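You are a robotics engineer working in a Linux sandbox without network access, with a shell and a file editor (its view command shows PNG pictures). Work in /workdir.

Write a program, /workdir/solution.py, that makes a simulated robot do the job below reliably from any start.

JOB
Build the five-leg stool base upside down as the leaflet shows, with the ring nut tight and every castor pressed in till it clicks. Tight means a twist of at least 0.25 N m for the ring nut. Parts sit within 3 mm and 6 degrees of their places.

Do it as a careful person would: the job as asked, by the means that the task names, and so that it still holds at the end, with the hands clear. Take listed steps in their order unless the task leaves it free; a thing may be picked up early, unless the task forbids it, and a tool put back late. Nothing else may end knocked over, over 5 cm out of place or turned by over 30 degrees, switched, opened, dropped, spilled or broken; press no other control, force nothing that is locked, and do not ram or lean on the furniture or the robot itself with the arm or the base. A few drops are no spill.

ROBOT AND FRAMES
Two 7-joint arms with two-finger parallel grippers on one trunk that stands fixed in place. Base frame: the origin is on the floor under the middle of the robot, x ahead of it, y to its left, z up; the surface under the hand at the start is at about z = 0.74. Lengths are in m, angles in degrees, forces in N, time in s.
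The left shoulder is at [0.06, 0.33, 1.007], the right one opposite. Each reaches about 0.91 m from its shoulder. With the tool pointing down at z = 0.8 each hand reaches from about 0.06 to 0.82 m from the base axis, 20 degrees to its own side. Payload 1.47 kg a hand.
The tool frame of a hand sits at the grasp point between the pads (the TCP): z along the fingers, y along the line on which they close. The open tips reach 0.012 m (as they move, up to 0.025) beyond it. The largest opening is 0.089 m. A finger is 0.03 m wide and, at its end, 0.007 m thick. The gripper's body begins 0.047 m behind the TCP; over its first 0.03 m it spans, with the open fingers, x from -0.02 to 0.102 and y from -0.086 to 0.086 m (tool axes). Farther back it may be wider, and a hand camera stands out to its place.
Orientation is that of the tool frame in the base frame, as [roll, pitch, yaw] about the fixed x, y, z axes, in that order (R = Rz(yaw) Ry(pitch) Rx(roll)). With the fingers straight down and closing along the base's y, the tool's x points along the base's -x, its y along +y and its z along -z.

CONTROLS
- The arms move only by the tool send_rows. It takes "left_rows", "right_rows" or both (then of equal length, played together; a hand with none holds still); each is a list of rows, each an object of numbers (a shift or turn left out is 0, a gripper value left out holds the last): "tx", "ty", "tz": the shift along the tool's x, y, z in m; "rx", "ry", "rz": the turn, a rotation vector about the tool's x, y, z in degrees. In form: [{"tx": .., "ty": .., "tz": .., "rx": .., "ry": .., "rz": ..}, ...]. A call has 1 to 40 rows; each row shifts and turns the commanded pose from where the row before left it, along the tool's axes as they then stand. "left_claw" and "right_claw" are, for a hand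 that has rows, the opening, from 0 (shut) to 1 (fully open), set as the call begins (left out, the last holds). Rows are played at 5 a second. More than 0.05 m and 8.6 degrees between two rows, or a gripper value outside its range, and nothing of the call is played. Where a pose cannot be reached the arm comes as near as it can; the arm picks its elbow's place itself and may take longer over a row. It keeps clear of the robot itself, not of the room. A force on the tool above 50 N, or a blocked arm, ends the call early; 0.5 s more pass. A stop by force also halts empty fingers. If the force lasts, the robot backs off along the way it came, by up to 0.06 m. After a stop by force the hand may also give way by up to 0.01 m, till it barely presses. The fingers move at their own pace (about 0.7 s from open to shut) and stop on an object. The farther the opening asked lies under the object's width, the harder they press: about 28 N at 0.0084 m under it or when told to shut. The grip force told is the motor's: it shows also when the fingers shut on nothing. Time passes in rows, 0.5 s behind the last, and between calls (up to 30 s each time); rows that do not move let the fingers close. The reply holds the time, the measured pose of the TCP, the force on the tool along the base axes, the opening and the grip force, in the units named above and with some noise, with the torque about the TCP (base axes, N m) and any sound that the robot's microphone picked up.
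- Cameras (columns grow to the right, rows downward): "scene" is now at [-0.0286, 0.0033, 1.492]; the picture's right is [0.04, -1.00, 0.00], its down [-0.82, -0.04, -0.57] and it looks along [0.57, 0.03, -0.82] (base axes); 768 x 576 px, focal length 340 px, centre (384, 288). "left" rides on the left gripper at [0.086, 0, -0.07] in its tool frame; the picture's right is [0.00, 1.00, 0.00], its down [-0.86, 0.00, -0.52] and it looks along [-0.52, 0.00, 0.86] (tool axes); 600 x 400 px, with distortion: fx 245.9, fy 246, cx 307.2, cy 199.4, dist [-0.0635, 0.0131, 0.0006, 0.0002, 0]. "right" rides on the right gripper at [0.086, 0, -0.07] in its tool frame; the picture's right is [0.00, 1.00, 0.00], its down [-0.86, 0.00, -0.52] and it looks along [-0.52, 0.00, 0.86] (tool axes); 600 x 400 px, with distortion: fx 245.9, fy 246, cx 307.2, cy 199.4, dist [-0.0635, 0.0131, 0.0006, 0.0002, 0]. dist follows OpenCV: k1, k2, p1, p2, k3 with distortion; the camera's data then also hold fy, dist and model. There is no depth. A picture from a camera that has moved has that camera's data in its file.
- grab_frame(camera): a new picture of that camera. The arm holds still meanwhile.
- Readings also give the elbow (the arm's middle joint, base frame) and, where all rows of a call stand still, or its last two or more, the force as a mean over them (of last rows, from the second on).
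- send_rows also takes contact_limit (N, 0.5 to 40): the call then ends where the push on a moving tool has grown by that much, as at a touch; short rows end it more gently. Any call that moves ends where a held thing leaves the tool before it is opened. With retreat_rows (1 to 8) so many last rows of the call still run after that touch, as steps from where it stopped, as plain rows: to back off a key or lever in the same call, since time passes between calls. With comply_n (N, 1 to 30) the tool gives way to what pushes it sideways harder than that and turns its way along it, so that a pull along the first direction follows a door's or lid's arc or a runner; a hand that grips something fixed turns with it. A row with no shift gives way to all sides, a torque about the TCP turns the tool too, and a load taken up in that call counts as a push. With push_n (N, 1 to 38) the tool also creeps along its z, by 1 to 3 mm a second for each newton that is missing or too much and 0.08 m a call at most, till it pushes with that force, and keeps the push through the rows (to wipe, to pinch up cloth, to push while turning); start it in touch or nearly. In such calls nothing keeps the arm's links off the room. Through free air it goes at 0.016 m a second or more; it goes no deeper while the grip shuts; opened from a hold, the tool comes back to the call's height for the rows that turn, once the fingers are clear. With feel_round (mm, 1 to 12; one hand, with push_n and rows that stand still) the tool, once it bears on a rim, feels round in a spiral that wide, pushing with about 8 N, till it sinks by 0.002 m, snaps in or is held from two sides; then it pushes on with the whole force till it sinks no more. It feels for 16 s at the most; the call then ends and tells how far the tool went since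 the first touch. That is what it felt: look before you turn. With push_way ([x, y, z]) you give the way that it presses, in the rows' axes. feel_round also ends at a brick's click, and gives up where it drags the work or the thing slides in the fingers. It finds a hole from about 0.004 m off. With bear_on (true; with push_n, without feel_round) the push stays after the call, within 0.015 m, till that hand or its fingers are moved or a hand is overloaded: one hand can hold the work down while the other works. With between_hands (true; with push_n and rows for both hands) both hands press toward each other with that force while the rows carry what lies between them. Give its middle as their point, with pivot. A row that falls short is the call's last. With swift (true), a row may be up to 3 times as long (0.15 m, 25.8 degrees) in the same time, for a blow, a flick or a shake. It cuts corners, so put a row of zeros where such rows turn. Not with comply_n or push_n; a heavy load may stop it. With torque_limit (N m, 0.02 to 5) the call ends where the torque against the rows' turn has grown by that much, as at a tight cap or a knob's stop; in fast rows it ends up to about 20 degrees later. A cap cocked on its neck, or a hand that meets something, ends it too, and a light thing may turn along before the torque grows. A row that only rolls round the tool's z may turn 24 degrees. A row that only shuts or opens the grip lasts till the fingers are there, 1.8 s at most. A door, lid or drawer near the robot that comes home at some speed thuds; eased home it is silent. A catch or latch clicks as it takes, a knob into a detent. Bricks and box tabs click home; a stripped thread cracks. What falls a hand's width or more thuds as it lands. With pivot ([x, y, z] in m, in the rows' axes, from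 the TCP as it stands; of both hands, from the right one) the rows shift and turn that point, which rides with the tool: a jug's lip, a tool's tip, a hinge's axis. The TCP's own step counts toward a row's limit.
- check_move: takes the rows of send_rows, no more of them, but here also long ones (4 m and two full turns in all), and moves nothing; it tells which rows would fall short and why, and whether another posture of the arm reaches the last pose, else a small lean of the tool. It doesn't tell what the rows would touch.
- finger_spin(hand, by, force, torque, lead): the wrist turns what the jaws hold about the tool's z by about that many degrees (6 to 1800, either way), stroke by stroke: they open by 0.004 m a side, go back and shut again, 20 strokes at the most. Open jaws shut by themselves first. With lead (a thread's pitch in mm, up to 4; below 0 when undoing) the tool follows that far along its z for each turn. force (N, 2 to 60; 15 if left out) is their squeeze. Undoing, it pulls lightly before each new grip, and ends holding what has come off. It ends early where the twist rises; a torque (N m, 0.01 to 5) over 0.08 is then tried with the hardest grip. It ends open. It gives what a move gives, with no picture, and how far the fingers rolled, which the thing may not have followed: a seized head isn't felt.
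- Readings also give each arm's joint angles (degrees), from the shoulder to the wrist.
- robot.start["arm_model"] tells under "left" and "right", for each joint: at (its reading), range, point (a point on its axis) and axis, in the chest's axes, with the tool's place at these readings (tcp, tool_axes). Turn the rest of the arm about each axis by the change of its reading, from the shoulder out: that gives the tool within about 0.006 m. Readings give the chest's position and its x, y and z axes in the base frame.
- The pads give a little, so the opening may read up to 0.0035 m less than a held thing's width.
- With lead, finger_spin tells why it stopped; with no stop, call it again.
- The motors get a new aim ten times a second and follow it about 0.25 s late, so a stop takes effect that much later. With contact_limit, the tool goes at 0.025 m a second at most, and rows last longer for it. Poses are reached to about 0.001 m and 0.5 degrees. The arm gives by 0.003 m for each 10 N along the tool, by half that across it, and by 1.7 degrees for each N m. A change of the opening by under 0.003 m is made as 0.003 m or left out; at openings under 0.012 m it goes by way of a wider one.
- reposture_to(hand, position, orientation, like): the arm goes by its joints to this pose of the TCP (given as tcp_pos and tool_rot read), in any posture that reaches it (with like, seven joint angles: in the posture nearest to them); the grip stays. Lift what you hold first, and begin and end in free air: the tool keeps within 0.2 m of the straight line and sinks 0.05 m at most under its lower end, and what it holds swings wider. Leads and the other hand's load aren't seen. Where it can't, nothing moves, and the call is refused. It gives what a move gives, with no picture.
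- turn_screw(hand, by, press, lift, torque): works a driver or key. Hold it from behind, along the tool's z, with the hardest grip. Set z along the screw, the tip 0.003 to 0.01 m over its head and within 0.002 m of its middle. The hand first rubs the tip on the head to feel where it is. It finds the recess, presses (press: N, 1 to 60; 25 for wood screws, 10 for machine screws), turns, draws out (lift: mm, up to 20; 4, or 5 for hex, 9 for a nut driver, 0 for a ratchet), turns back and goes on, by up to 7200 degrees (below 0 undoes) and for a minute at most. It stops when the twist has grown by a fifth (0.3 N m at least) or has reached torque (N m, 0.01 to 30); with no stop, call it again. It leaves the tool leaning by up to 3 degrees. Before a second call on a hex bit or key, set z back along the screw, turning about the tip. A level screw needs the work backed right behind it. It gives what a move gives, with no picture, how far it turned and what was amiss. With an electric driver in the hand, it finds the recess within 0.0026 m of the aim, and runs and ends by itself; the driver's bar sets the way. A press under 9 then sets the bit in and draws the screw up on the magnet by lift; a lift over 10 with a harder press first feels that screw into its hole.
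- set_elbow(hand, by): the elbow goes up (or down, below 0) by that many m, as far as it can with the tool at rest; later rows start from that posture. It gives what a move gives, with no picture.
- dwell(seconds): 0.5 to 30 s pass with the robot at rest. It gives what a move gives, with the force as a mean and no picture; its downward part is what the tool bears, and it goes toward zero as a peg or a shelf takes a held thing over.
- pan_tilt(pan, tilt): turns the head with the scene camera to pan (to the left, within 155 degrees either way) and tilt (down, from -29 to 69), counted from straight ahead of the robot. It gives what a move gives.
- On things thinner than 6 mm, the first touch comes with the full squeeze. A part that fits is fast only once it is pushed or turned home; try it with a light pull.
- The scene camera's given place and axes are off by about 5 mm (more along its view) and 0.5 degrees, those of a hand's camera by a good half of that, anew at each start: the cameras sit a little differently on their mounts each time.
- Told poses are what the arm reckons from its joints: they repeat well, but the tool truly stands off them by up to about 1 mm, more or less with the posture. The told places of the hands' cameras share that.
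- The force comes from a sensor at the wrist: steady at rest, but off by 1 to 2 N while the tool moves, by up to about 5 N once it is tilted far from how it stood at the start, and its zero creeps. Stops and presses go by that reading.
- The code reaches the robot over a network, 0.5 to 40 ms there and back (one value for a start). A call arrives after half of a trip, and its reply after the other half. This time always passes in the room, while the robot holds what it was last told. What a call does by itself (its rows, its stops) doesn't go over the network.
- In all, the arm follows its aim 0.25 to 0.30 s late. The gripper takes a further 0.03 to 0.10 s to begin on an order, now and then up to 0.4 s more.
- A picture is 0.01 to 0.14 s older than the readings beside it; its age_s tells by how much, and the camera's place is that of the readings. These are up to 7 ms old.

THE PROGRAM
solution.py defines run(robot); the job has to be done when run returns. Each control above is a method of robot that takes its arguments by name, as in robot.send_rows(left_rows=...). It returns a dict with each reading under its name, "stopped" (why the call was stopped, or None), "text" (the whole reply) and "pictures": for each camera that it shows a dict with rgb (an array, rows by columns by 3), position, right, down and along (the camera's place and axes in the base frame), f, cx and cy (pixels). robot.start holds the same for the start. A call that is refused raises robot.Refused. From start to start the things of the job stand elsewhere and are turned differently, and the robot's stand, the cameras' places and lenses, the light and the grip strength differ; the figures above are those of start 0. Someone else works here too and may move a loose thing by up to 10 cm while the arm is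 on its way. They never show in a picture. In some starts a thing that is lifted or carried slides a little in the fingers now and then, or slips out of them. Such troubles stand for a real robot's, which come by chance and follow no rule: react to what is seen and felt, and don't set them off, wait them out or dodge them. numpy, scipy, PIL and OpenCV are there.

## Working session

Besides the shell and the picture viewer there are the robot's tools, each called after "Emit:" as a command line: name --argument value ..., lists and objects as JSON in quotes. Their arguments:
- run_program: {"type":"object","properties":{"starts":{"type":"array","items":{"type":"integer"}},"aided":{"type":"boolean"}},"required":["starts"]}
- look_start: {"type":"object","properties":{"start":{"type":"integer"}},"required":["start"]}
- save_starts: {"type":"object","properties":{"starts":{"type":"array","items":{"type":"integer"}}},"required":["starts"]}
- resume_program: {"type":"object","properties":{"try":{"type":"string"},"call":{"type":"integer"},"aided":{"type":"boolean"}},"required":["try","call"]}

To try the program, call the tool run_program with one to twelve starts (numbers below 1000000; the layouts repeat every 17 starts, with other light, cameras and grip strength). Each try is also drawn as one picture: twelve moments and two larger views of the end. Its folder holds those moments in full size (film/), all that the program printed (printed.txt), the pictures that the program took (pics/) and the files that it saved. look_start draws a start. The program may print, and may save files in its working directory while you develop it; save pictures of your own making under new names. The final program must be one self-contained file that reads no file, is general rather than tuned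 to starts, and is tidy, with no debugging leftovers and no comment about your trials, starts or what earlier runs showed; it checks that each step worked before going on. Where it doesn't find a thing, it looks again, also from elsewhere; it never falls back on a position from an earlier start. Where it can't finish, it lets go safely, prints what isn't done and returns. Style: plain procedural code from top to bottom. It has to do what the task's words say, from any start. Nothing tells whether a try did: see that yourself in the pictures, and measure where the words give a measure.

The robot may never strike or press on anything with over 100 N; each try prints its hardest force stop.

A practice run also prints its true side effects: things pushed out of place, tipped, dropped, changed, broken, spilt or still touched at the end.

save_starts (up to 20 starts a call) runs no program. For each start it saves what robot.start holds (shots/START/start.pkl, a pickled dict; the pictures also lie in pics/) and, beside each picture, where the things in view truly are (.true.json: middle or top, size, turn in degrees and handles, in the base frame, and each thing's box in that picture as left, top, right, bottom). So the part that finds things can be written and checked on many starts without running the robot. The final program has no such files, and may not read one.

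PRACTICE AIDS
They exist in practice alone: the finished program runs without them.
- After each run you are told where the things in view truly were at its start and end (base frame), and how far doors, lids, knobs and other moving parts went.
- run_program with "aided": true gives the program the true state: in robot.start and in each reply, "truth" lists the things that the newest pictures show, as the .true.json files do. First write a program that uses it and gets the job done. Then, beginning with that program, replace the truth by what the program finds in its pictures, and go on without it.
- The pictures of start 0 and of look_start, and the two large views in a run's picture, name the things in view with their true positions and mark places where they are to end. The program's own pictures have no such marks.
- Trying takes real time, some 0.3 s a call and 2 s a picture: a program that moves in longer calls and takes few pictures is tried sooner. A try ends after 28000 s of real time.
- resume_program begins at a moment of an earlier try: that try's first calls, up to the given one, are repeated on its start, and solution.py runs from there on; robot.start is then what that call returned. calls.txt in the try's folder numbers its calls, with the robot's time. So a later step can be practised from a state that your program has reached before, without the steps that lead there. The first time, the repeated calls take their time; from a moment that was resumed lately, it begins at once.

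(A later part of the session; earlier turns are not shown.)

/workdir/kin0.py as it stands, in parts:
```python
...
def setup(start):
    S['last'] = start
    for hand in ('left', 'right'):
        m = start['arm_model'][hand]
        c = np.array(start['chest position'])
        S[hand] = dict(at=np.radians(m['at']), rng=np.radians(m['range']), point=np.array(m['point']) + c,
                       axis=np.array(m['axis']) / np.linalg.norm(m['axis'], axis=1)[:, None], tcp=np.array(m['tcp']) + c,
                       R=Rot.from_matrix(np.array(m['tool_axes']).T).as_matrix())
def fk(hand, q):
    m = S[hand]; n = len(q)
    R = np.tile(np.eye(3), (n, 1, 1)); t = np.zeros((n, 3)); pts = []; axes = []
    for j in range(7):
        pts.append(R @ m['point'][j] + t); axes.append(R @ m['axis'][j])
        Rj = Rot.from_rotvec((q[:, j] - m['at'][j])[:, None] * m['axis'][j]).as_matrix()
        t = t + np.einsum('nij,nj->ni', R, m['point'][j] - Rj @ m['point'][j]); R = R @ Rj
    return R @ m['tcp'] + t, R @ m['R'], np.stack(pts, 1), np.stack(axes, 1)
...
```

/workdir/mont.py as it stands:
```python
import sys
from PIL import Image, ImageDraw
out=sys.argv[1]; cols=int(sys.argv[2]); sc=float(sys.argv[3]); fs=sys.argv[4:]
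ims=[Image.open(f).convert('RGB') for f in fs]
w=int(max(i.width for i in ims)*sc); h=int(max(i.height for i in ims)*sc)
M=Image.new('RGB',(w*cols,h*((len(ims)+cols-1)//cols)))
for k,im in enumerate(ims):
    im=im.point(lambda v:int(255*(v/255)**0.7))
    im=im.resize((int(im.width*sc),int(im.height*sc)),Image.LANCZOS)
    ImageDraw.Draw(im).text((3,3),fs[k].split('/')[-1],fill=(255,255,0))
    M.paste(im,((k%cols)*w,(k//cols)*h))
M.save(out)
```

```bash
cd /workdir; ls runs; cat runs/*4_start0/printed.txt; grep -a "wall\|stopped" runs/*_start10/printed.txt; ls runs/*4_start0/pics | grep png | tr '\n' ' '
```

```text
002_start0
003_start0
004_start0
004_start10
wall clock 516.9518344402313
  ik [ 22. -32.   0. 152. -21.  33.  37.] e 0.0000
jump right dt 4.4 real 3.0 err [0.1 0.2 0.1] 0.2 None [22, -31, 0, 151, -22, 33, 37] [-0.04 -0.37  1.28] [0.1, 0.0, 0.4]
t: 4.4|left_tcp_pos: [0.4546, 0.3701, 1.0027]|left_tool_rot: [180.0, 0.0, -180.0]|left_contact_force: [-0.3, 0.3, 0.2]|left_wrist_torque: [-0.04, -0.04, 0.0]|left_gripper_width: 0.0889|left_finger_for ... .05, 0.0]|right_gripper_width: 0.0889|right_finger_force: 0.1|right_joint angles: [22.5, -31.4, -0.5, 151.3, -21.5, 32.9, 37.2]|right_elbow: [-0.0401, -0.372, 1.284]|chest position: [-0.0, 0.0, 1.0072]|chest axes: [[1.0, 0.0, 0.0001], [0.0, 1.0, 0.0], [-0.0001, 0.0, 1.0]]|head pan, tilt: [2.5, 55.6]
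  ik [-12. -36.   0. 155.  12.  31. -21.] e 0.0000
jump left dt 4.3 real 2.7 err [-0.3 -0.2  0. ] 0.14 None [-12, -36, 0, 155, 12, 31, -20] [-0.07  0.3   1.27] [-0.3, -0.1, 0.2]
rows7 right dt 2.2 real 1.9 err [48.8 29.9 47.6] 0.69 stopped in row 6 (right hand): the arm was blocked (forearm on something outside); the commanded pose is now the measured one [27, -60, -21, 182, -48, 34, 46] [-0.14 -0.45  1.2 ] [-0.5, 0.6, 0.1]
rows4 right dt 0.8 real 0.9 err [10.1 25.8 45.4] 29.61 stopped in row 2 (right hand): the arm was blocked; the commanded pose is now the measured one [27, -59, -22, 181, -47, 34, 45] [-0.13 -0.45  1.2 ] [0.2, 0.2, 0.4]
rows10 right dt 2.0 real 1.9 err [10.8 17.3 42.1] 72.2 stopped in row 3 (right hand): the arm was blocked (forearm on something outside); the commanded pose is now the measured one [25, -58, -22, 181, -44, 34, 38] [-0.13 -0.44  1.2 ] [0.1, 0.0, 0.4]
rows17 right dt 3.0 real 1.9 err [ 9.8  8.8 34. ] 113.58 stopped in row 4 (right hand): the arm was blocked (forearm on something outside); the commanded pose is now the measured one [25, -57, -28, 180, -43, 34, 18] [-0.13 -0.44  1.21] [0.0, 0.2, 0.3]
rows10 right dt 1.0 real 0.7 err [-55.  120.2  -5.1] 68.43 stopped in row 3 (right hand): the arm was blocked (forearm on something outside); the commanded pose is now the measured one [26, -55, -34, 178, -44, 36, 7] [-0.12 -0.45  1.21] [0.1, 0.2, 0.3]
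rows10 right dt 1.6 real 1.1 err [-55.1  81.8   5.1] 76.43 stopped in row 2 (right hand): the arm was blocked; the commanded pose is now the measured one [24, -54, -32, 177, -40, 35, 3] [-0.12 -0.44  1.22] [0.2, 0.1, 0.3]
rows4 right dt 1.8 real 1.1 err [-44.7  76.9 -10.7] 20.5 stopped in row 3 (right hand): the arm was blocked (forearm on something outside); the commanded pose is now the measured one [26, -45, -37, 168, -34, 39, -12] [-0.08 -0.44  1.24] [0.3, 0.1, 0.2]
rows5 right dt 1.6 real 1.1 err [ 0.1 -0.5  0.3] 0.25 None [29, -20, -45, 146, -18, 50, -2] [ 0.02 -0.39  1.3 ] [0.5, 0.0, 0.3]
rows4 right dt 1.3 real 0.9 err [0.3 0.4 0.3] 0.37 None [2, -44, -44, 177, -43, 16, 0] [-0.12 -0.37  1.24] [0.2, 0.3, -0.1]
rows7 right dt 2.1 real 1.5 err [-0.6  0.2  0.7] 0.2 None [39, -13, -18, 124, -4, 68, 22] [ 0.06 -0.35  1.3 ] [0.0, 0.0, 0.3]
rows1 right dt 1.8 real 2.0 err [ 0.3 -0.8 -0.4] 0.33 None [38, -13, -18, 125, -4, 68, 22] [ 0.06 -0.36  1.3 ] [0.0, 0.0, -0.1]
rows1 right dt 1.7 real 1.2 err [ 0.4  0.1 -0.5] 0.25 None [38, -13, -19, 124, -4, 68, 22] [ 0.06 -0.35  1.3 ] [0.1, 0.1, 0.1]
rows6 right dt 1.9 real 1.3 err [-2.1  0.4  0.5] 0.45 None [47, 12, -7, 114, 2, 54, 39] [ 0.14 -0.25  1.28] [0.0, 0.1, -0.3]
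  ik [ 18.  -6.   0. 135.  -0.  51.  18.] e 0.0000
jump right dt 1.5 real 2.2 err [-0.5 -0.3 -0.5] 0.3 None [19, -6, 0, 135, 0, 51, 18] [ 0.08 -0.32  1.3 ] [-0.1, 0.0, 0.1]
  ik [  18.   -6.    0.  135.   -0.   51. -102.] e 0.0000
jump right dt 3.0 real 2.0 err [-0.1  0.1 -0.3] 0.32 None [24, -6, -6, 135, 0, 51, -101] [ 0.08 -0.33  1.3 ] [-0.1, 0.0, 0.0]
  ik [  18.   -4.    0.  134.   -0.   51. -102.] e 0.0000
jump right dt 0.8 real 1.2 err [-0.4 -0.1 -0.1] 0.36 None [24, -4, -6, 134, 0, 51, -102] [ 0.09 -0.32  1.3 ] [0.0, 0.0, 0.1]
  ik [-23.  -6.  40. 134.   5.  51.  14.] e 0.0000
jump right dt 3.0 real 3.1 err [0.1 0.3 0.4] 0.3 None [-14, -5, 32, 134, 4, 51, 15] [ 0.08 -0.31  1.3 ] [0.2, 0.1, 0.1]
rows5 right dt 1.6 real 1.4 err [-0.2 -0.9 -0.3] 0.14 None [-20, -10, 36, 129, 7, 60, 12] [ 0.06 -0.3   1.3 ] [0.1, 0.1, 0.0]
rows5 right dt 1.5 real 1.0 err [-0.1  0.9 -0.4] 0.22 None [-20, -5, 38, 133, 4, 51, 15] [ 0.09 -0.3   1.3 ] [0.1, 0.2, 0.1]
right hand would fall short: row 2 (row 2: the arm is stretched; short by 0.189 m and 0.0 degrees; no clear posture reaches the last pose from here)
wall clock 562.6541926860809
wall clock 518.495316028595
rows7 right dt 3.3 real 3.2 err [41.6 26.9 46.6] 0.56 stopped in row 6 (right hand): the arm was blocked (forearm on something outside); the commanded pose is now the measured one [35, -67, -32, 182, -59, 43, 52] [-0.13 -0.5   1.16] [-5.1, 5.6, -0.6]
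rows8 right dt 3.1 real 1.7 err [ 3.9 -4.3 -0.5] 51.1 stopped in row 3 (right hand): the arm was blocked (forearm on something outside); the commanded pose is now the measured one [55, -43, -53, 162, -42, 55, -41] [-0.   -0.5   1.24] [-0.1, -0.3, -0.4]
rows4 right dt 2.2 real 1.4 err [-25.6  42.6 -15.1] 4.11 stopped in row 4 (right hand): the arm was blocked (forearm on something outside); the commanded pose is now the measured one [52, -41, -61, 152, -42, 59, -62] [-0.01 -0.49  1.25] [0.1, 0.3, 0.0]
wall clock 570.731024980545
000_left.png 000_right.png 000_scene.png 002_right.png 005_left.png 007_right.png 009_right.png 012_right.png 014_right.png 016_right.png 019_right.png 021_right.png 023_right.png 025_right.png 
```

```bash
cd /workdir; cat > armov.py <<'EOF'
import pickle, numpy as np, cv2
from kin0 import *
def balls(hand, q):
    P,R,pts,ax=fk(hand,q); sg=1 if hand=='right' else -1
    Sh,E,W,F=pts[:,0],pts[:,3],pts[:,4],pts[:,6]
    a2,a3,a4,a5,a6=ax[:,1],ax[:,2]*sg,ax[:,3],ax[:,4]*sg,ax[:,5]
    a2=a2*sg;a4=a4*sg;a6=a6*sg
    z=R[:,:,2]
    L=[(Sh+0.075*a2,.06),(Sh+0.06*a2+0.09*a3,.055),(Sh+.19*a3,.055),(E,.06),(E-.075*a4,.055),
       (W-.25*a5-.05*a4,.055),(W-.17*a5,.05),(W-.08*a5+.025*a6,.05),(W+.035*a6,.05),(W-.025*a6,.05),(F-.105*z,.05),(F-.04*z,.048),(P-.125*z,.048),(P-.085*z,.042)]
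    return np.stack([l[0] for l in L],1),np.array([l[1] for l in L])
out=[]
for s in [0,8,12,16]:
    d=pickle.load(open(f'shots/{s}/start.pkl','rb')); setup(d); c=d['pictures']['scene']
    im=c['rgb'][:,:,::-1].copy()
    for hand in ['left','right']:
        C,r=balls(hand,np.radians([d[hand+'_joint angles']]))
        for k,(p,rr) in enumerate(zip(C[0],r)):
            v=p-c['position']; D=np.linalg.norm(v); u=v/D
            a=np.cross(u,[0,0,1.]);a/=np.linalg.norm(a);b=np.cross(u,a)
            t=np.linspace(0,2*np.pi,40)[:,None]; X=u+np.tan(np.arcsin(rr/D))*(a*np.cos(t)+b*np.sin(t))
            uv=np.c_[X@c['right'],X@c['down']]/(X@c['along'])[:,None]*c['f']+[c['cx'],c['cy']]
            if (X@c['along']).min()>0.05: cv2.polylines(im,[uv.astype(np.int32)],True,[(0,0,255),(0,160,0),(255,0,0)][k%3],1)
    out.append(im)
cv2.imwrite('v/a.png',np.vstack([np.hstack(out[:2]),np.hstack(out[2:])]))
setup(pickle.load(open(f'shots/0/start.pkl','rb')))
for q in [[27, -60, -21, 182, -48, 34, 46],[25, -57, -28, 180, -43, 34, 18],[26, -45, -37, 168, -34, 39, -12],[-43.6, 52.1, 66.5, 94.6, -38.4, 87.8, -147.7],[-46.3, 50.5, 68.0, 98.4, -38.4, 85.9, -147.7],[35, -67, -32, 182, -59, 43, 52],[55, -43, -53, 162, -42, 55, -41],[52, -41, -61, 152, -42, 59, -62]]:
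    C,r=balls('right',np.radians([q])); y=C[0,:,1]-r; print(y.argmin(),round(y.min(),3))
EOF
python3 armov.py
```

```text
4 -0.574
4 -0.569
4 -0.559
4 -0.569
4 -0.575
4 -0.614
4 -0.616
4 -0.611
```

View /workdir/v/a.png

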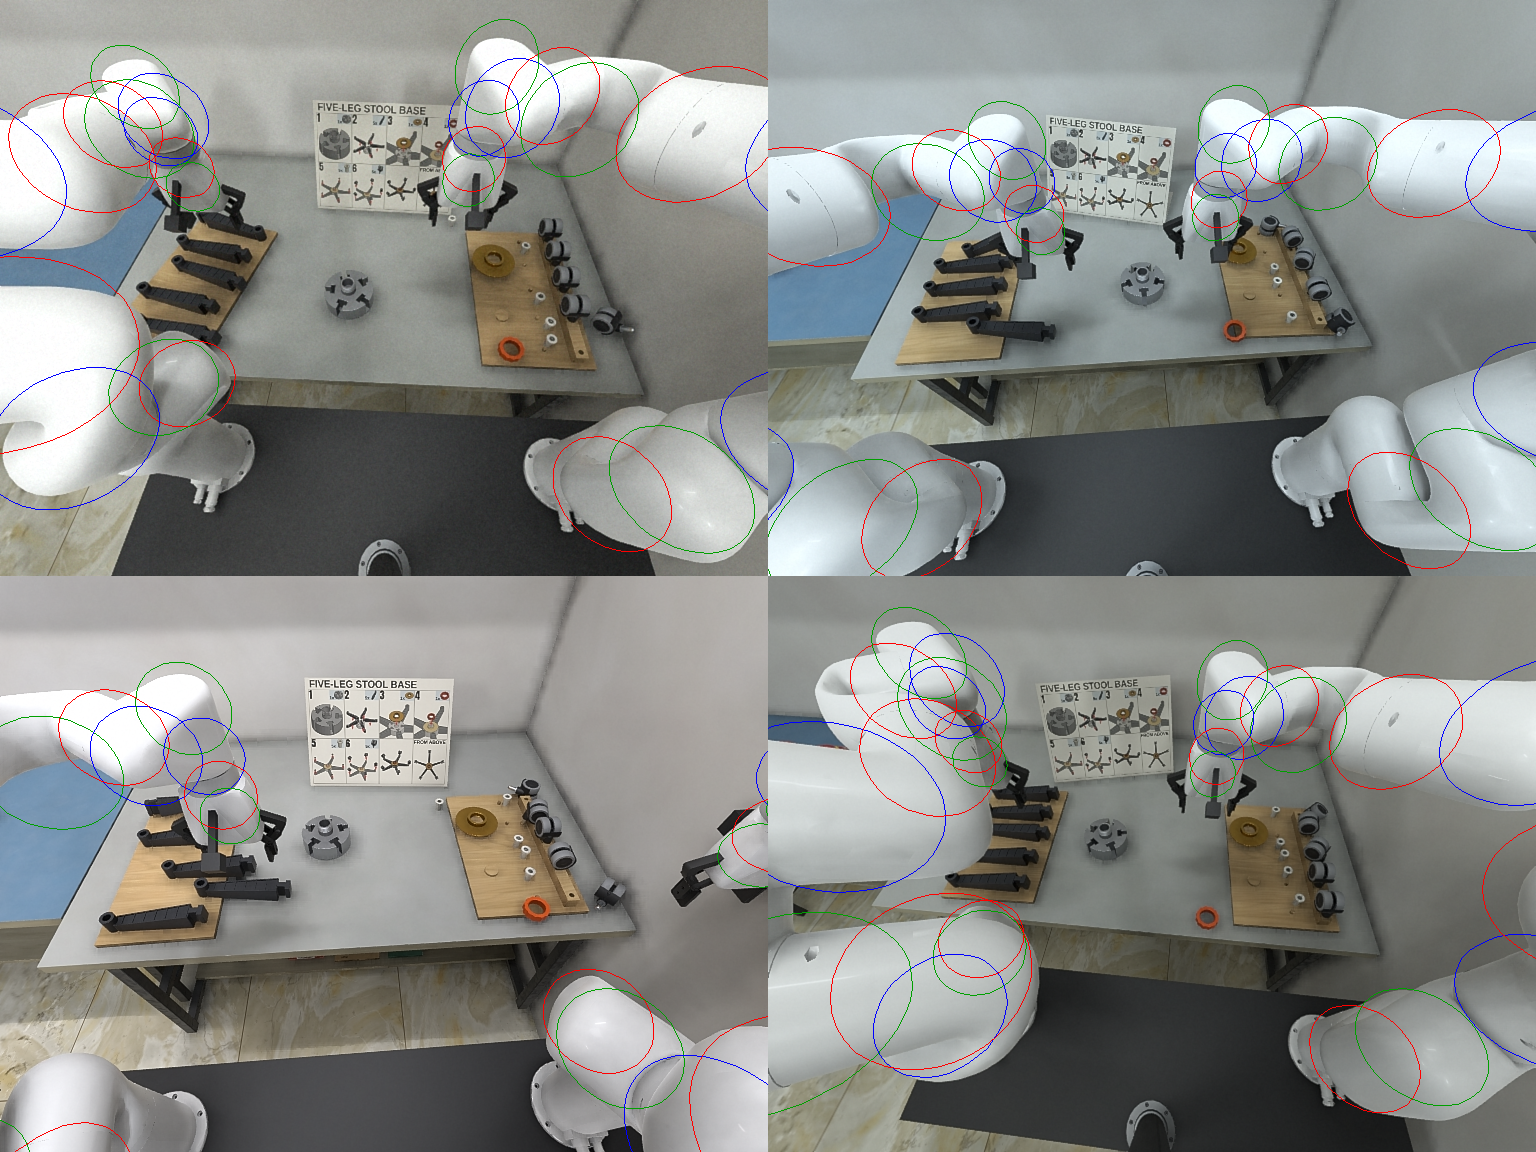

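```bash
cd /workdir
cat > ortho0.py <<'EOF'
import pickle, numpy as np, cv2
out=[]
X,Y=np.meshgrid(np.arange(1.25,0.1,-0.004),np.arange(0.85,-0.75,-0.004),indexing='ij')
for s in range(16):
    d=pickle.load(open(f'shots/{s}/start.pkl','rb')); c=d['pictures']['scene']
    P=np.stack([X,Y,X*0+0.74],-1)-c['position']
    z=P@c['along']; u=P@c['right']/z*c['f']+c['cx']; v=P@c['down']/z*c['f']+c['cy']
    im=cv2.remap(c['rgb'][:,:,::-1].copy(),u.astype('f'),v.astype('f'),cv2.INTER_LINEAR)
    for x in np.arange(0.2,1.2,0.2): cv2.putText(im,'-%.1f'%x,(0,int((1.25-x)/0.004)+4),0,0.35,(0,0,255))
    for y in [-.6,-.5,0,.5]: cv2.line(im,(int((0.85-y)/0.004),275),(int((0.85-y)/0.004),288),(0,0,255))
    cv2.putText(im,str(s),(370,15),0,0.5,(0,0,255))
    out.append(im)
cv2.imwrite('v/a.png',np.vstack([np.hstack(out[i*4:i*4+4]) for i in range(4)]))
EOF
python3 ortho0.py
```

```text
(no output)
```

View /workdir/v/a.png

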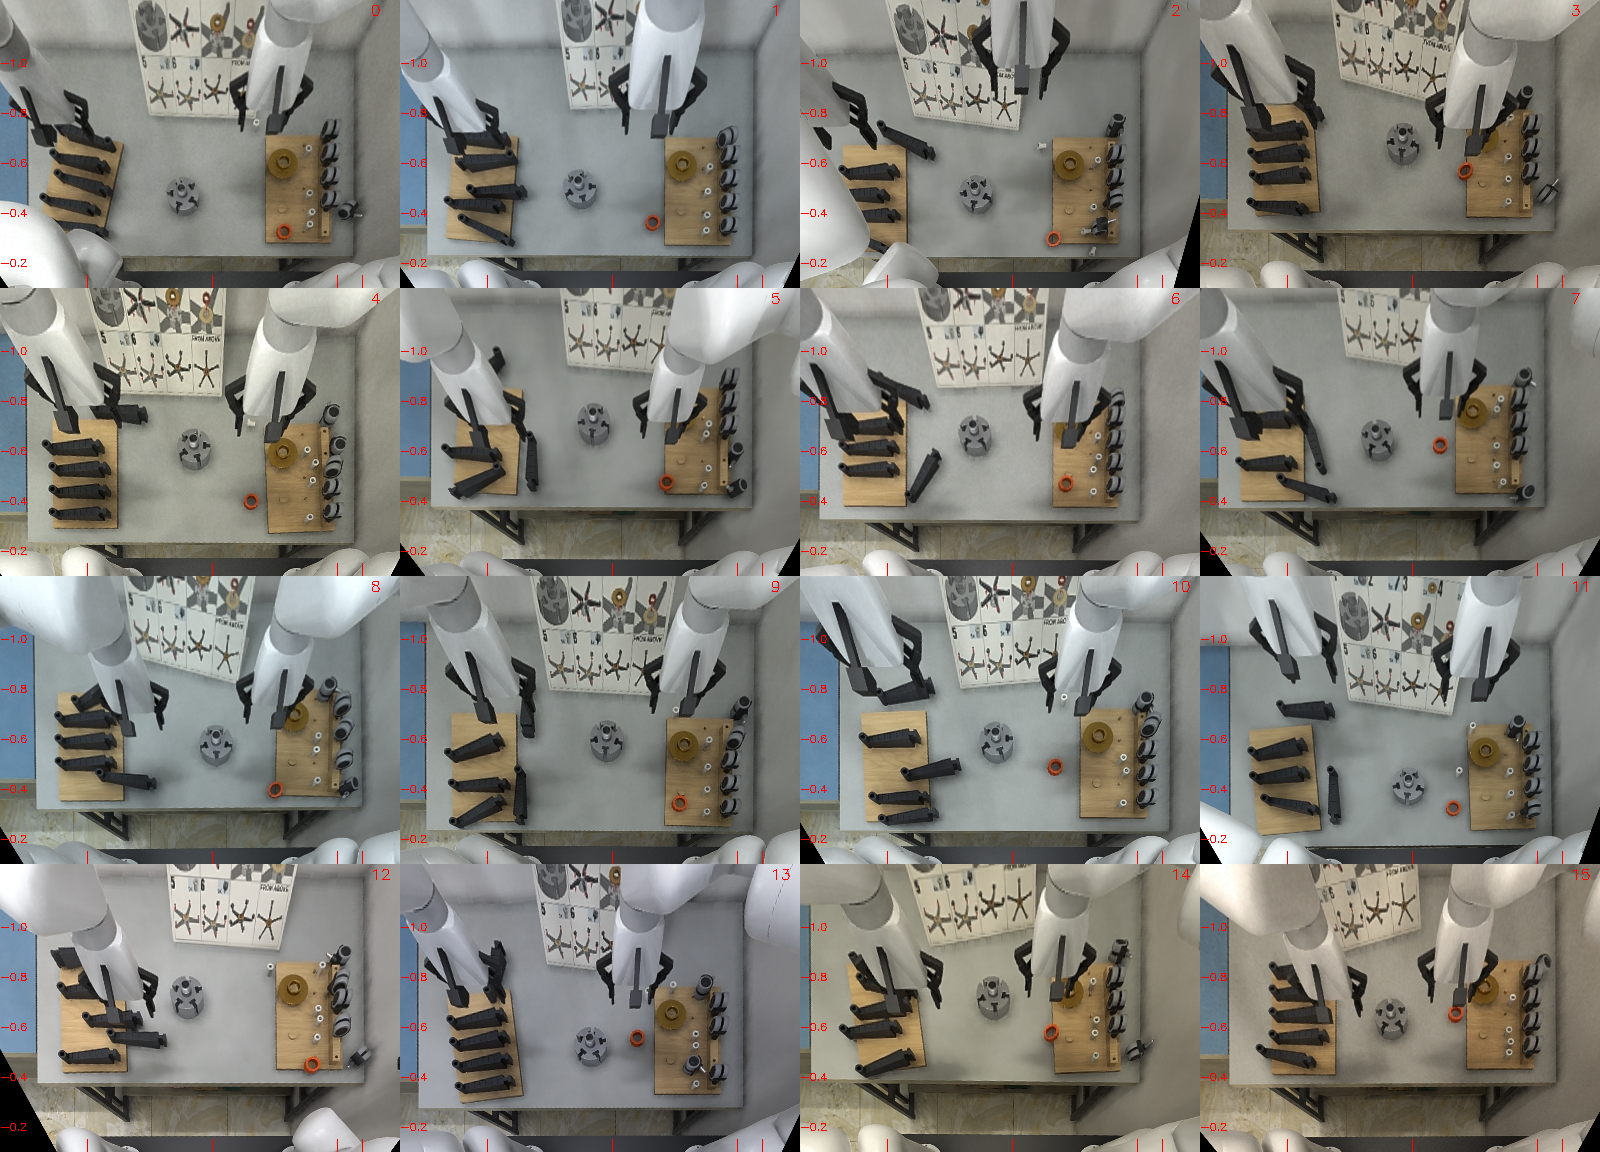

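```bash
cd /workdir; cat > src/a_geometry.py <<'EOF'
import cv2
import numpy as np
from scipy import ndimage
from scipy.spatial.transform import Rotation

HANDS = ("left", "right")
X, Y, Z = np.eye(3)

# What the program knows: the robot's last readings and what it has seen of the room.
ROBOT = {"link": None, "now": None, "arm": {}, "mount": {}, "held": {}}
ROOM = {"table": 0.74, "wall": -0.5, "front": 0.4, "back": 0.75, "boards": [], "parts": []}


class Failed(Exception):
    """A step did not work."""


# ---------------------------------------------------------------- poses

def pose(rotation=None, place=(0, 0, 0)):
    result = np.eye(4)
    if rotation is not None:
        result[:3, :3] = rotation
    result[:3, 3] = place
    return result


def shift(x=0.0, y=0.0, z=0.0):
    return pose(None, (x, y, z))


def turn(axis, degrees):
    return pose(Rotation.from_rotvec(np.radians(degrees) * np.asarray(axis, float)).as_matrix())


def nudge(six):
    """The pose for a shift and a rotation vector (m, rad)."""
    return pose(Rotation.from_rotvec(six[3:]).as_matrix(), six[:3])


def inverse(frame):
    return np.linalg.inv(frame)


def apply(frame, points):
    """Points carried by one pose or by a stack of poses."""
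    return points @ np.swapaxes(frame[..., :3, :3], -1, -2) + frame[..., None, :3, 3]


def unit(vectors):
    return vectors / np.maximum(np.linalg.norm(vectors, axis=-1, keepdims=True), 1e-12)


def length(vectors):
    return np.linalg.norm(vectors, axis=-1)


def angle_between(a, b):
    return np.degrees(np.arccos(np.clip(np.sum(unit(a) * unit(b), -1), -1, 1)))


def turn_between(a, b):
    """Degrees between the orientations of two poses."""
    return np.degrees(Rotation.from_matrix(a[:3, :3].T @ b[:3, :3]).magnitude())


def heading_of(vector):
    return np.degrees(np.arctan2(vector[1], vector[0]))


def downward(place, heading, pitch=0.0, roll=0.0):
    """A tool pose: fingers down, camera toward heading, then pitched and rolled."""
    return shift(*place) @ turn(Z, heading) @ turn(X, 180) @ turn(Y, pitch) @ turn(X, roll)
EOF
cat > src/b_arm.py <<'EOF'
# ---------------------------------------------------------------- the arms

FULL_OPENING = 0.0889


def command(name, **arguments):
    """Call the robot and keep its readings."""
    reply = getattr(ROBOT["link"], name)(**arguments)
    if "left_tcp_pos" in reply:
        ROBOT["now"] = reply
    return reply


def reading(hand, name):
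    return np.array(ROBOT["now"][hand + "_" + name], float)


def tool(hand):
    rotation = Rotation.from_euler("xyz", reading(hand, "tool_rot"), degrees=True)
    return pose(rotation.as_matrix(), reading(hand, "tcp_pos"))


def joints(hand):
    return np.radians(reading(hand, "joint angles"))


def opening(hand):
    return float(reading(hand, "gripper_width"))


def other(hand):
    return HANDS[hand == "left"]


def learn_arms(start):
    chest = pose(np.array(start["chest axes"]).T, start["chest position"])
    for hand in HANDS:
        model = start["arm_model"][hand]
        axes = Rotation.from_matrix(np.array(model["tool_axes"]).T).as_matrix()
        ROBOT["arm"][hand] = {
            "at": np.radians(model["at"]),
            "range": np.radians(model["range"]),
            "point": apply(chest, np.array(model["point"])),
            "axis": unit(np.array(model["axis"]) @ chest[:3, :3].T),
            "tool": chest @ pose(axes, model["tcp"]),
            "side": 1 if hand == "right" else -1,
        }


def forward(hand, postures):
    """Tool poses, joint points and joint axes for a stack of postures."""
    arm = ROBOT["arm"][hand]
    chain = np.tile(np.eye(4), (len(postures), 1, 1))
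    points, axes = [], []
    for j, (point, axis) in enumerate(zip(arm["point"], arm["axis"])):
        points.append(chain[:, :3, :3] @ point + chain[:, :3, 3])
        axes.append(chain[:, :3, :3] @ axis)
        angle = (postures[:, j] - arm["at"][j])[:, None, None]
        cross = np.cross(np.eye(3), axis)
        step = np.tile(np.eye(4), (len(postures), 1, 1))
        step[:, :3, :3] += np.sin(angle) * cross + (1 - np.cos(angle)) * (cross @ cross)
        step[:, :3, 3] = point - step[:, :3, :3] @ point
        chain = chain @ step
    return chain @ arm["tool"], np.stack(points, 1), np.stack(axes, 1)


def settle_joints(hand, targets, postures, rounds=25):
    """Bring postures to the target tool poses with the third joint kept as it is."""
    for _ in range(rounds):
        tools, points, axes = forward(hand, postures)
        miss = Rotation.from_matrix(targets[:, :3, :3] @ tools[:, :3, :3].transpose(0, 2, 1))
        error = np.hstack([targets[:, :3, 3] - tools[:, :3, 3], 0.3 * miss.as_rotvec()])
        rates = np.concatenate([np.cross(axes, tools[:, None, :3, 3] - points), 0.3 * axes], 2)
        rates[:, 2] = 0
        normal = rates.transpose(0, 2, 1) @ rates + 1e-4 * np.eye(6)
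        step = (rates @ np.linalg.solve(normal, error[..., None]))[..., 0]
        postures = postures + step / np.maximum(1, np.abs(step).max(1, keepdims=True) / 0.5)
        postures[:, 3] = np.clip(postures[:, 3], 0.4, np.pi)
    postures[:, ::2] = (postures[:, ::2] + np.pi) % (2 * np.pi) - np.pi
    return postures, length(error) < 1e-3


def arm_balls(hand, postures):
    """Balls that cover the arm from the shoulder to the hand: centres and radii."""
    tools, points, axes = forward(hand, postures)
    axes = axes * ROBOT["arm"][hand]["side"]
    shoulder, elbow, wrist = points[:, 0], points[:, 3], points[:, 4]
    tcp, out, along = tools[:, :3, 3], tools[:, :3, 0], tools[:, :3, 2]
    balls = [
        (shoulder + 0.075 * axes[:, 1], 0.06),
        (shoulder + 0.06 * axes[:, 1] + 0.1 * axes[:, 2], 0.06),
        (shoulder + 0.19 * axes[:, 2], 0.055),
        (elbow, 0.06),
        (elbow - 0.075 * axes[:, 3], 0.055),
        (wrist - 0.25 * axes[:, 4] - 0.05 * axes[:, 3], 0.055),
        (wrist - 0.17 * axes[:, 4], 0.05),
        (wrist - 0.08 * axes[:, 4] - 0.015 * axes[:, 5], 0.055),
        (wrist - 0.02 * axes[:, 5], 0.055),
        (wrist + 0.02 * axes[:, 5], 0.05),
        (tcp - 0.255 * along, 0.05),
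        (tcp - 0.19 * along, 0.048),
        (tcp - 0.125 * along, 0.052),
        (tcp - 0.07 * along + 0.08 * out, 0.03),
    ]
    return np.stack([ball[0] for ball in balls], 1), np.array([ball[1] for ball in balls])


def room_gap(points):
    """Distance of points from the table, the wall and the leaflet."""
    x, y, z = np.moveaxis(points, -1, 0)
    leaflet = np.maximum.reduce([ROOM["back"] - x, z - ROOM["table"] - 0.27, y - 0.33, -0.26 - y])
    return np.minimum.reduce([z - ROOM["table"], y - ROOM["wall"], leaflet])


def arm_gap(hand, postures, beside=None):
    """Least distance of the arm from the room and, given its posture, from the other arm."""
    centres, radii = arm_balls(hand, postures)
    gap = (room_gap(centres) - radii).min(1)
    if beside is not None:
        others, sizes = arm_balls(other(hand), beside[None])
        between = length(centres[:, :, None] - others) - radii[:, None] - sizes
        gap = np.minimum(gap, between.min((1, 2)) - 0.01)
    return gap


def strain(hand, postures, beside=None):
    """How awkward postures are: near a joint's end, stretched, folded or close to the room."""
    low, high = ROBOT["arm"][hand]["range"].T
    spare = np.degrees(np.minimum(postures - low, high - postures)).min(1)
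    angles = np.degrees(postures)
    gap = arm_gap(hand, postures, beside)
    cost = (np.maximum(0, 35 - spare) / 20) ** 2
    cost += (np.maximum(0, 55 - angles[:, 3]) / 20) ** 2
    cost += (np.maximum(0, 25 - np.abs(angles[:, 5])) / 25) ** 2
    cost += (np.maximum(0, 0.06 - gap) / 0.03) ** 2
    cost += (angles[:, 2] / 70) ** 2 + (angles[:, 4] / 150) ** 2
    return np.where((spare > 9) & (gap > 0.015) & (angles[:, 3] > 33), cost, np.inf)


def postures_for(hand, targets, beside=None, near=None):
    """The easiest posture for each target tool pose, and its strain (inf: out of reach)."""
    arm = ROBOT["arm"][hand]
    seeds = np.radians([[0, 10, swing, 90, roll, 70, 0] for swing, roll in
                        ((0, 0), (0, 85), (0, -85), (35, 0), (-35, 0), (70, 0), (-70, 0))])
    count = len(targets)
    targets = np.repeat(targets, len(seeds), 0)
    postures = np.tile(seeds, (count, 1))
    wrist = targets[:, :3, 3] - 0.247 * targets[:, :3, 2] - arm["point"][0]
    postures[:, 0] = arm["side"] * np.arctan2(wrist[:, 1], wrist[:, 0]) - 0.7 * postures[:, 2]
    rest = forward(hand, postures)[0][:, :3, :3].transpose(0, 2, 1) @ targets[:, :3, :3]
    postures[:, 6] = arm["side"] * np.arctan2(rest[:, 1, 0] - rest[:, 0, 1], rest[:, 0, 0] + rest[:, 1, 1])
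    postures, reached = settle_joints(hand, targets, postures)
    cost = np.where(reached, strain(hand, postures, beside), np.inf)
    if near is not None:
        cost += np.abs(postures - near).max(1) / 4
    cost = cost.reshape(count, -1)
    best = cost.argmin(1)
    return postures.reshape(count, -1, 7)[np.arange(count), best], cost[np.arange(count), best]
EOF
cat > exp_common.py <<'EOF'
import time, pickle
for f in ('a_geometry','b_arm'): exec(open('/workdir/src/%s.py'%f).read())
def jump(hand, T):
    q,c=postures_for(hand,T[None],joints(other(hand)),joints(hand))
    if not np.isfinite(c[0]): print('unreachable',hand,np.round(T[:3,3],2)); return False
    Q=np.linspace(joints(hand),q[0],20)
    g=arm_gap(hand,Q,joints(other(hand))).min()
    if g<0.005: print('path gap',hand,round(g,3)); return False
    try:
        r=command('reposture_to',hand=hand,position=T[:3,3].tolist(),orientation=Rotation.from_matrix(T[:3,:3]).as_euler('xyz',degrees=True).tolist(),like=np.degrees(q[0]).tolist())
    except ROBOT['link'].Refused as e:
        print('refused',str(e)[:100]); return False
    if r['stopped']: print(r['stopped'][:100])
    return True
def glide(hand,T,step=0.04,still=0,**kw):
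    T0=tool(hand); rv=Rotation.from_matrix(T0[:3,:3].T@T[:3,:3]).as_rotvec(); d=T[:3,3]-T0[:3,3]
    n=int(max(1,np.ceil(length(d)/step),np.ceil(np.degrees(length(rv))/8)))
    rows=[dict(zip(('tx','ty','tz','rx','ry','rz'),map(float,[*((T0[:3,:3]@Rotation.from_rotvec(rv*i/n).as_matrix()).T@d/n),*(np.degrees(rv)/n)]))) for i in range(n)]
    if 'claw' in kw: kw[hand+'_claw']=kw.pop('claw')
    return command('send_rows',**{hand+'_rows':rows+[{}]*still},**kw)
LOG=[]
def snap(hand,tag=''):
    r=command('grab_frame',camera=hand)
    p=dict(r['pictures'][hand]); p.update(hand=hand,tag=tag,truth=r.get('truth'),now={k:v for k,v in ROBOT['now'].items() if k not in('pictures','truth')})
    LOG.append(p); return p
def view(target,dist,heading,pitch=0,roll=0):
    T=downward((0,0,0),heading,pitch,roll)
    return shift(*(np.array(target)-T[:3,:3]@(np.array([-0.518,0,0.855])*dist+[0.086,0,-0.07])))@T
def begin(robot):
    ROBOT['link']=robot; ROBOT['now']=robot.start; learn_arms(robot.start)
EOF
cat > t_room.py <<'EOF'
exec(open('exp_common.py').read())
import matplotlib
EOF
python3 -c "import matplotlib; print(matplotlib.__version__)"; python3 -c "import torch" ; python3 -c "import numba"; python3 -c "import skimage"
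cat > t_room.py <<'EOF'
exec(open('exp_common.py').read())
xs=np.arange(0.12,1.2,0.003); ys=np.arange(-0.75,0.8,0.003)
XX,YY=np.meshgrid(xs,ys,indexing='ij')
for s in range(17):
    d=pickle.load(open(f'shots/{s}/start.pkl','rb')); c=d['pictures']['scene']
    P=np.stack([XX,YY,XX*0+0.74],-1)-c['position']
    z=P@c['along']; u=P@c['right']/z*c['f']+c['cx']; v=P@c['down']/z*c['f']+c['cy']
    im=np.log(cv2.remap(c['rgb'].astype('f'),u.astype('f'),v.astype('f'),cv2.INTER_LINEAR).mean(2)+10)
    mid=(ys>-0.15)&(ys<0.3)
    step=np.median(ndimage.gaussian_filter1d(im[:,mid],1,axis=0,order=1),axis=1)
    ok=(xs>0.15)&(xs<0.5)
    peaks=[i for i in range(1,len(xs)-1) if ok[i] and step[i]>step[i-1] and step[i]>=step[i+1] and step[i]>0.02]
    front=xs[peaks[-1]]
    sel=(xs>front+0.02)&(xs<front+0.75)
    val=np.median(ndimage.gaussian_filter1d(im[sel],2.5,axis=1,order=2),axis=0)*1000
    ok=ys<-0.42
    pk=[i for i in range(1,len(ys)-1) if ok[i] and val[i]>val[i-1] and val[i]>=val[i+1] and val[i]>1]
    print(s,[(round(xs[i],3),round(float(step[i]),2)) for i in peaks],'|',[(round(ys[i],3),round(float(val[i]),1)) for i in pk])
learn_arms(d); ROBOT['now']=d; ROOM['wall']=-0.51
t=time.time()
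for hand,T in [('right',downward((0.42,-0.28,1.0),0)),('right',downward((0.62,-0.3,1.0),0,31)),('right',downward((0.42,-0.25,1.0),90)),('right',downward((0.66,-0.27,1.0),90)),('right',downward((0.55,-0.02,1.0),30,20)),
  ('left',downward((0.45,0.45,1.0),0)),('left',downward((0.66,0.45,1.0),0,31)),('left',downward((0.42,0.33,1.0),-90)),('left',downward((0.66,0.36,1.0),-90)),('left',downward((0.52,0.15,1.0),-30,20))]:
    q,c=postures_for(hand,T[None]); print(hand,np.round(np.degrees(q[0])),c,arm_gap(hand,q))
print(time.time()-t)
EOF
python3 t_room.py | sed 's/np.float64//g'
```

```text
0 [((0.168), 0.14), ((0.228), 0.2)] | [((-0.57), 18.6), ((-0.483), 1.6), ((-0.447), 1.2)]
1 [((0.168), 0.14), ((0.231), 0.17)] | [((-0.564), 21.9), ((-0.444), 2.0)]
2 [((0.162), 0.14), ((0.225), 0.2)] | [((-0.513), 22.9), ((-0.423), 2.6)]
3 [((0.168), 0.19), ((0.318), 0.11), ((0.33), 0.18)] | [((-0.573), 15.0), ((-0.456), 1.2), ((-0.429), 3.3)]
4 [((0.171), 0.15), ((0.234), 0.19)] | [((-0.573), 20.2)]
5 [((0.165), 0.25), ((0.363), 0.19), ((0.375), 0.16)] | [((-0.561), 17.4), ((-0.483), 1.3), ((-0.477), 3.5)]
6 [((0.165), 0.13), ((0.312), 0.11), ((0.324), 0.21)] | [((-0.513), 14.0)]
7 [((0.162), 0.25), ((0.36), 0.19), ((0.375), 0.19)] | [((-0.531), 17.5), ((-0.438), 7.1)]
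8 [((0.162), 0.14), ((0.312), 0.14), ((0.324), 0.19)] | [((-0.6), 15.9), ((-0.468), 7.2)]
9 [((0.171), 0.14), ((0.234), 0.19)] | [((-0.567), 18.3)]
10 [((0.168), 0.04), ((0.231), 0.23)] | [((-0.633), 20.8), ((-0.522), 1.0), ((-0.486), 3.4)]
11 [((0.159), 0.1), ((0.174), 0.41)] | [((-0.558), 23.8)]
12 [((0.162), 0.26), ((0.36), 0.19), ((0.375), 0.22)] | [((-0.609), 15.6), ((-0.468), 1.4)]
13 [((0.165), 0.1), ((0.267), 0.04), ((0.276), 0.22)] | [((-0.525), 20.6)]
14 [((0.171), 0.2), ((0.369), 0.2), ((0.384), 0.22)] | [((-0.516), 13.8), ((-0.429), 2.2)]
15 [((0.162), 0.2), ((0.36), 0.25), ((0.375), 0.18)] | [((-0.576), 20.3)]
16 [((0.159), 0.17), ((0.27), 0.19)] | [((-0.522), 16.9)]
right [-33. -27.  35. 132.  16.  71.  -7.] [0.26159287] [0.13080278]
right [  3.  -2.   0. 126.  -4.  25.   7.] [0.05895054] [0.05276559]
right [-28. -26.  35. 132.  15.  71. -91.] [0.26057327] [0.12177093]
right [  6.  26.   0.  77.   0.  77. -84.] [8.3325631e-10] [0.06]
right [ 33.   6.   0. 111.  -1.  43.   3.] [7.34014046e-05] [0.10693652]
left [-17. -13.   0. 125.   0.  68. -17.] [1.72499785e-12] [0.18999999]
left [-12.   8.   0. 114.  13.  28. -23.] [0.00802837] [0.09]
left [  0. -22.   0. 134.  -0.  69. -90.] [6.86550206e-11] [0.2069]
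left [ -3.  26.   0.  77.   0.  77. -93.] [8.42890141e-10] [0.06]
left [ 20. -10.   0. 129.   5.  41. -13.] [0.00110677] [0.15563005]
0.1152796745300293Traceback (most recent call last):
  File "<string>", line 1, in <module>
    import matplotlib; print(matplotlib.__version__)
    ^^^^^^^^^^^^^^^^^
ModuleNotFoundError: No module named 'matplotlib'
Traceback (most recent call last):
  File "<string>", line 1, in <module>
    import torch
ModuleNotFoundError: No module named 'torch'
Traceback (most recent call last):
  File "<string>", line 1, in <module>
    import numba
ModuleNotFoundError: No module named 'numba'
Traceback (most recent call last):
  File "<string>", line 1, in <module>
    import skimage
ModuleNotFoundError: No module named 'skimage'
```

```bash
cd /workdir; cat >> exp_common.py <<'EOF'
def rough_room(c):
    xs=np.arange(0.12,1.2,0.003); ys=np.arange(-0.75,0.8,0.003)
    XX,YY=np.meshgrid(xs,ys,indexing='ij')
    P=np.stack([XX,YY,XX*0+0.74],-1)-c['position']
    z=P@c['along']; u=P@c['right']/z*c['f']+c['cx']; v=P@c['down']/z*c['f']+c['cy']
    im=np.log(cv2.remap(c['rgb'].astype('f'),u.astype('f'),v.astype('f'),cv2.INTER_LINEAR).mean(2)+10)
    step=np.median(ndimage.gaussian_filter1d(im[:,(ys>-0.15)&(ys<0.3)],1,axis=0,order=1),axis=1)
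    front=xs[(xs<0.5)&(step>0.08)][-1]
    val=np.median(ndimage.gaussian_filter1d(im[(xs>front+0.02)&(xs<front+0.75)],2.5,axis=1,order=2),axis=0)
    ROOM.update(front=front,wall=ys[np.argmax(val*(ys<-0.42))]+0.012,back=front+0.48)
def survey(robot):
    rough_room(robot.start['pictures']['scene'])
    LOG.append(dict(robot.start['pictures']['scene'],hand='scene',tag='start',truth=robot.start.get('truth')))
    T=tool('right')
    if T[1,3]<-0.35: glide('right',shift(0.1,0.2,0)@T)
    if tool('right')[1,3]>-0.15: glide('right',shift(0,-0.1,0)@tool('right'))
    f=ROOM['front']; w=ROOM['wall']; x0=max(0.43,f+0.14); x1=min(0.68,f+0.38)
    for hand,T in [('left',downward((x0+0.02,0.45,1.0),0)),('left',downward((x1+0.02,0.47,1.0),0,31)),('left',downward((x1,0.36,1.0),-90)),('left',downward((x0+0.06,0.2,1.0),-30,20)),('left',downward((x0,0.36,1.0),-90)),
      ('right',downward((x0+0.02,w+0.24,1.0),0)),('right',downward((x1+0.02,w+0.22,1.0),0,31)),('right',downward((x1,w+0.27,1.0),90)),('right',downward((x0+0.08,-0.04,1.0),30,20)),('right',downward((x0,w+0.28,1.0),90))]:
        if jump(hand,T): snap(hand,'survey')
    snap('scene','survey')
def things(name):
    seen={}
    for p in LOG:
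        for t in p['truth'] or []:
            if name in t['name']: seen[tuple(t['centre'])]=t
    return [seen[k] for k in sorted(seen)]
def save():
    pickle.dump(LOG,open('log.pkl','wb'))
EOF
cat > solution.py <<'EOF'
exec(open('/workdir/exp_common.py').read())
def run(robot):
    begin(robot); survey(robot)
    hub=np.array(things('hub')[0]['centre'])+[0,0,0.013]
    for hand,sg in (('right',1),('left',-1)):
        home=tool(hand)
        for h,pt in ((30,0),(30,31),(120,0),(-60,0)):
            if jump(hand,shift(0,0,0.0)@view(hub,0.21,h*sg,pt)): snap(hand,'hub')
        jump(hand,home)
    def shots(tag,c,L):
        for d,h,pt in L:
            if jump('right',view(c,d,h,pt)): snap('right',tag)
    shots('nut',things('nut')[0]['centre'],[(0.15,0,0),(0.15,90,0),(0.17,100,-30),(0.14,0,15)])
    c=things('castor')
    shots('castor',c[0]['centre'],[(0.2,90,0),(0.2,60,0),(0.2,100,-20),(0.2,30,0)])
    shots('castor',c[2]['centre'],[(0.17,90,0),(0.18,90,-30),(0.18,0,0),(0.18,0,31),(0.18,45,0),(0.18,130,0)])
    shots('castor',c[4]['centre'],[(0.18,0,0),(0.18,60,0),(0.18,0,31)])
    shots('insert',things('insert')[-1]['centre'],[(0.14,150,-20),(0.14,90,0),(0.15,90,-30)])
    jump('right',downward((0.5,-0.2,1.0),0))
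    T0=tool('right')
    for d in ([0.3,0,0],[0,0.5,0],[0,0,-0.3],[-1,0,0],[0,-1,0],[2,2,0],[0,0,-5],[0.2,0.2,0]):
        T=shift(*np.array(d)/1000)@tool('right'); glide('right',T); print(d,np.round((tool('right')-T)[:3,3]*1000,1),round(turn_between(T,tool('right')),2))
    save()
EOF
```

```text
(no output)
```

Emit:
run_program --starts '[0]' --aided true

```text
start 0: the program crashed; ended at 77 s after 60 calls; force stops 0; side effects: none; picture: runs/005_start0/film.png
truly, at the start (base frame, m): slotted hub middle [0.444, 0.114, 0.777], turned 144.0 degrees; locking plate middle [0.575, -0.272, 0.768], turned -90.0 degrees; base leg middle [0.319, 0.511, 0.775], turned 80.0 degrees; socket insert middle [0.332, -0.368, 0.767], turned -10.0 degrees; base leg middle [0.405, 0.54, 0.775], turned 77.0 degrees; socket insert middle [0.378, -0.376, 0.767], turned -123.0 degrees; base leg middle [0.486, 0.489, 0.775], turned 71.0 degrees; socket insert middle [0.449, -0.367, 0.767], turned -149.0 degrees; base leg middle [0.569, 0.502, 0.775], turned 77.0 degrees; socket insert middle [0.726, -0.168, 0.755], turned 6.0 degrees; base leg middle [0.662, 0.48, 0.775], turned -107.0 degrees; socket insert middle [0.617, -0.363, 0.767], turned 46.0 degrees; ring nut middle [0.311, -0.277, 0.761], turned 162.0 degrees; grey castor middle [0.389, -0.53, 0.774], turned 49.0 degrees; grey castor middle [0.405, -0.428, 0.796], turned 0.0 degrees; grey castor middle [0.489, -0.428, 0.796], turned 0.0 degrees
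truly, at the end (base frame, m): slotted hub middle [0.444, 0.114, 0.777], turned 144.0 degrees; locking plate middle [0.575, -0.272, 0.768], turned -90.0 degrees; base leg middle [0.319, 0.511, 0.775], turned 80.0 degrees; socket insert middle [0.332, -0.368, 0.767], turned -10.0 degrees; base leg middle [0.405, 0.54, 0.775], turned 77.0 degrees; socket insert middle [0.378, -0.376, 0.767], turned -123.0 degrees; base leg middle [0.486, 0.489, 0.775], turned 71.0 degrees; socket insert middle [0.449, -0.367, 0.767], turned -149.0 degrees; base leg middle [0.569, 0.502, 0.775], turned 77.0 degrees; socket insert middle [0.726, -0.168, 0.755], turned 6.0 degrees; base leg middle [0.662, 0.48, 0.775], turned -107.0 degrees; socket insert middle [0.617, -0.363, 0.767], turned 46.0 degrees; ring nut middle [0.311, -0.277, 0.761], turned 162.0 degrees; grey castor middle [0.389, -0.53, 0.774], turned 49.0 degrees; grey castor middle [0.405, -0.428, 0.796], turned 0.0 degrees; grey castor middle [0.489, -0.428, 0.796], turned 0.0 degrees
unreachable right [ 0.29 -0.28  0.81]
unreachable right [ 0.39 -0.51  0.88]
unreachable right [ 0.4  -0.51  0.88]
unreachable right [ 0.4  -0.52  0.88]
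Traceback (most recent call last):
  File "solution.py", line 17, in run
    shots('castor',c[4]['centre'],[(0.18,0,0),(0.18,60,0),(0.18,0,31)])
                   ~^^^
IndexError: list index out of range
```

```bash
cd /workdir; P=runs/005_start0/pics; ls $P | grep png | tr '\n' ' '; F=($(ls $P/*.png | tail -n +4)); python3 mont.py v/a.png 3 0.85 ${F[@]:0:10} ${F[@]:19:2};  python3 mont.py v/b.png 3 1.0 ${F[@]:20:9}
```

```text
000_left.png 000_right.png 000_scene.png 004_left.png 006_left.png 008_left.png 011_left.png 013_left.png 016_right.png 018_right.png 020_right.png 023_right.png 025_right.png 026_scene.png 028_right.png 030_right.png 033_right.png 035_right.png 039_left.png 041_left.png 044_left.png 046_left.png 050_right.png 053_right.png 055_right.png 057_right.png 059_right.png 062_right.png 064_right.png 066_right.png 069_right.png 071_right.png 
```

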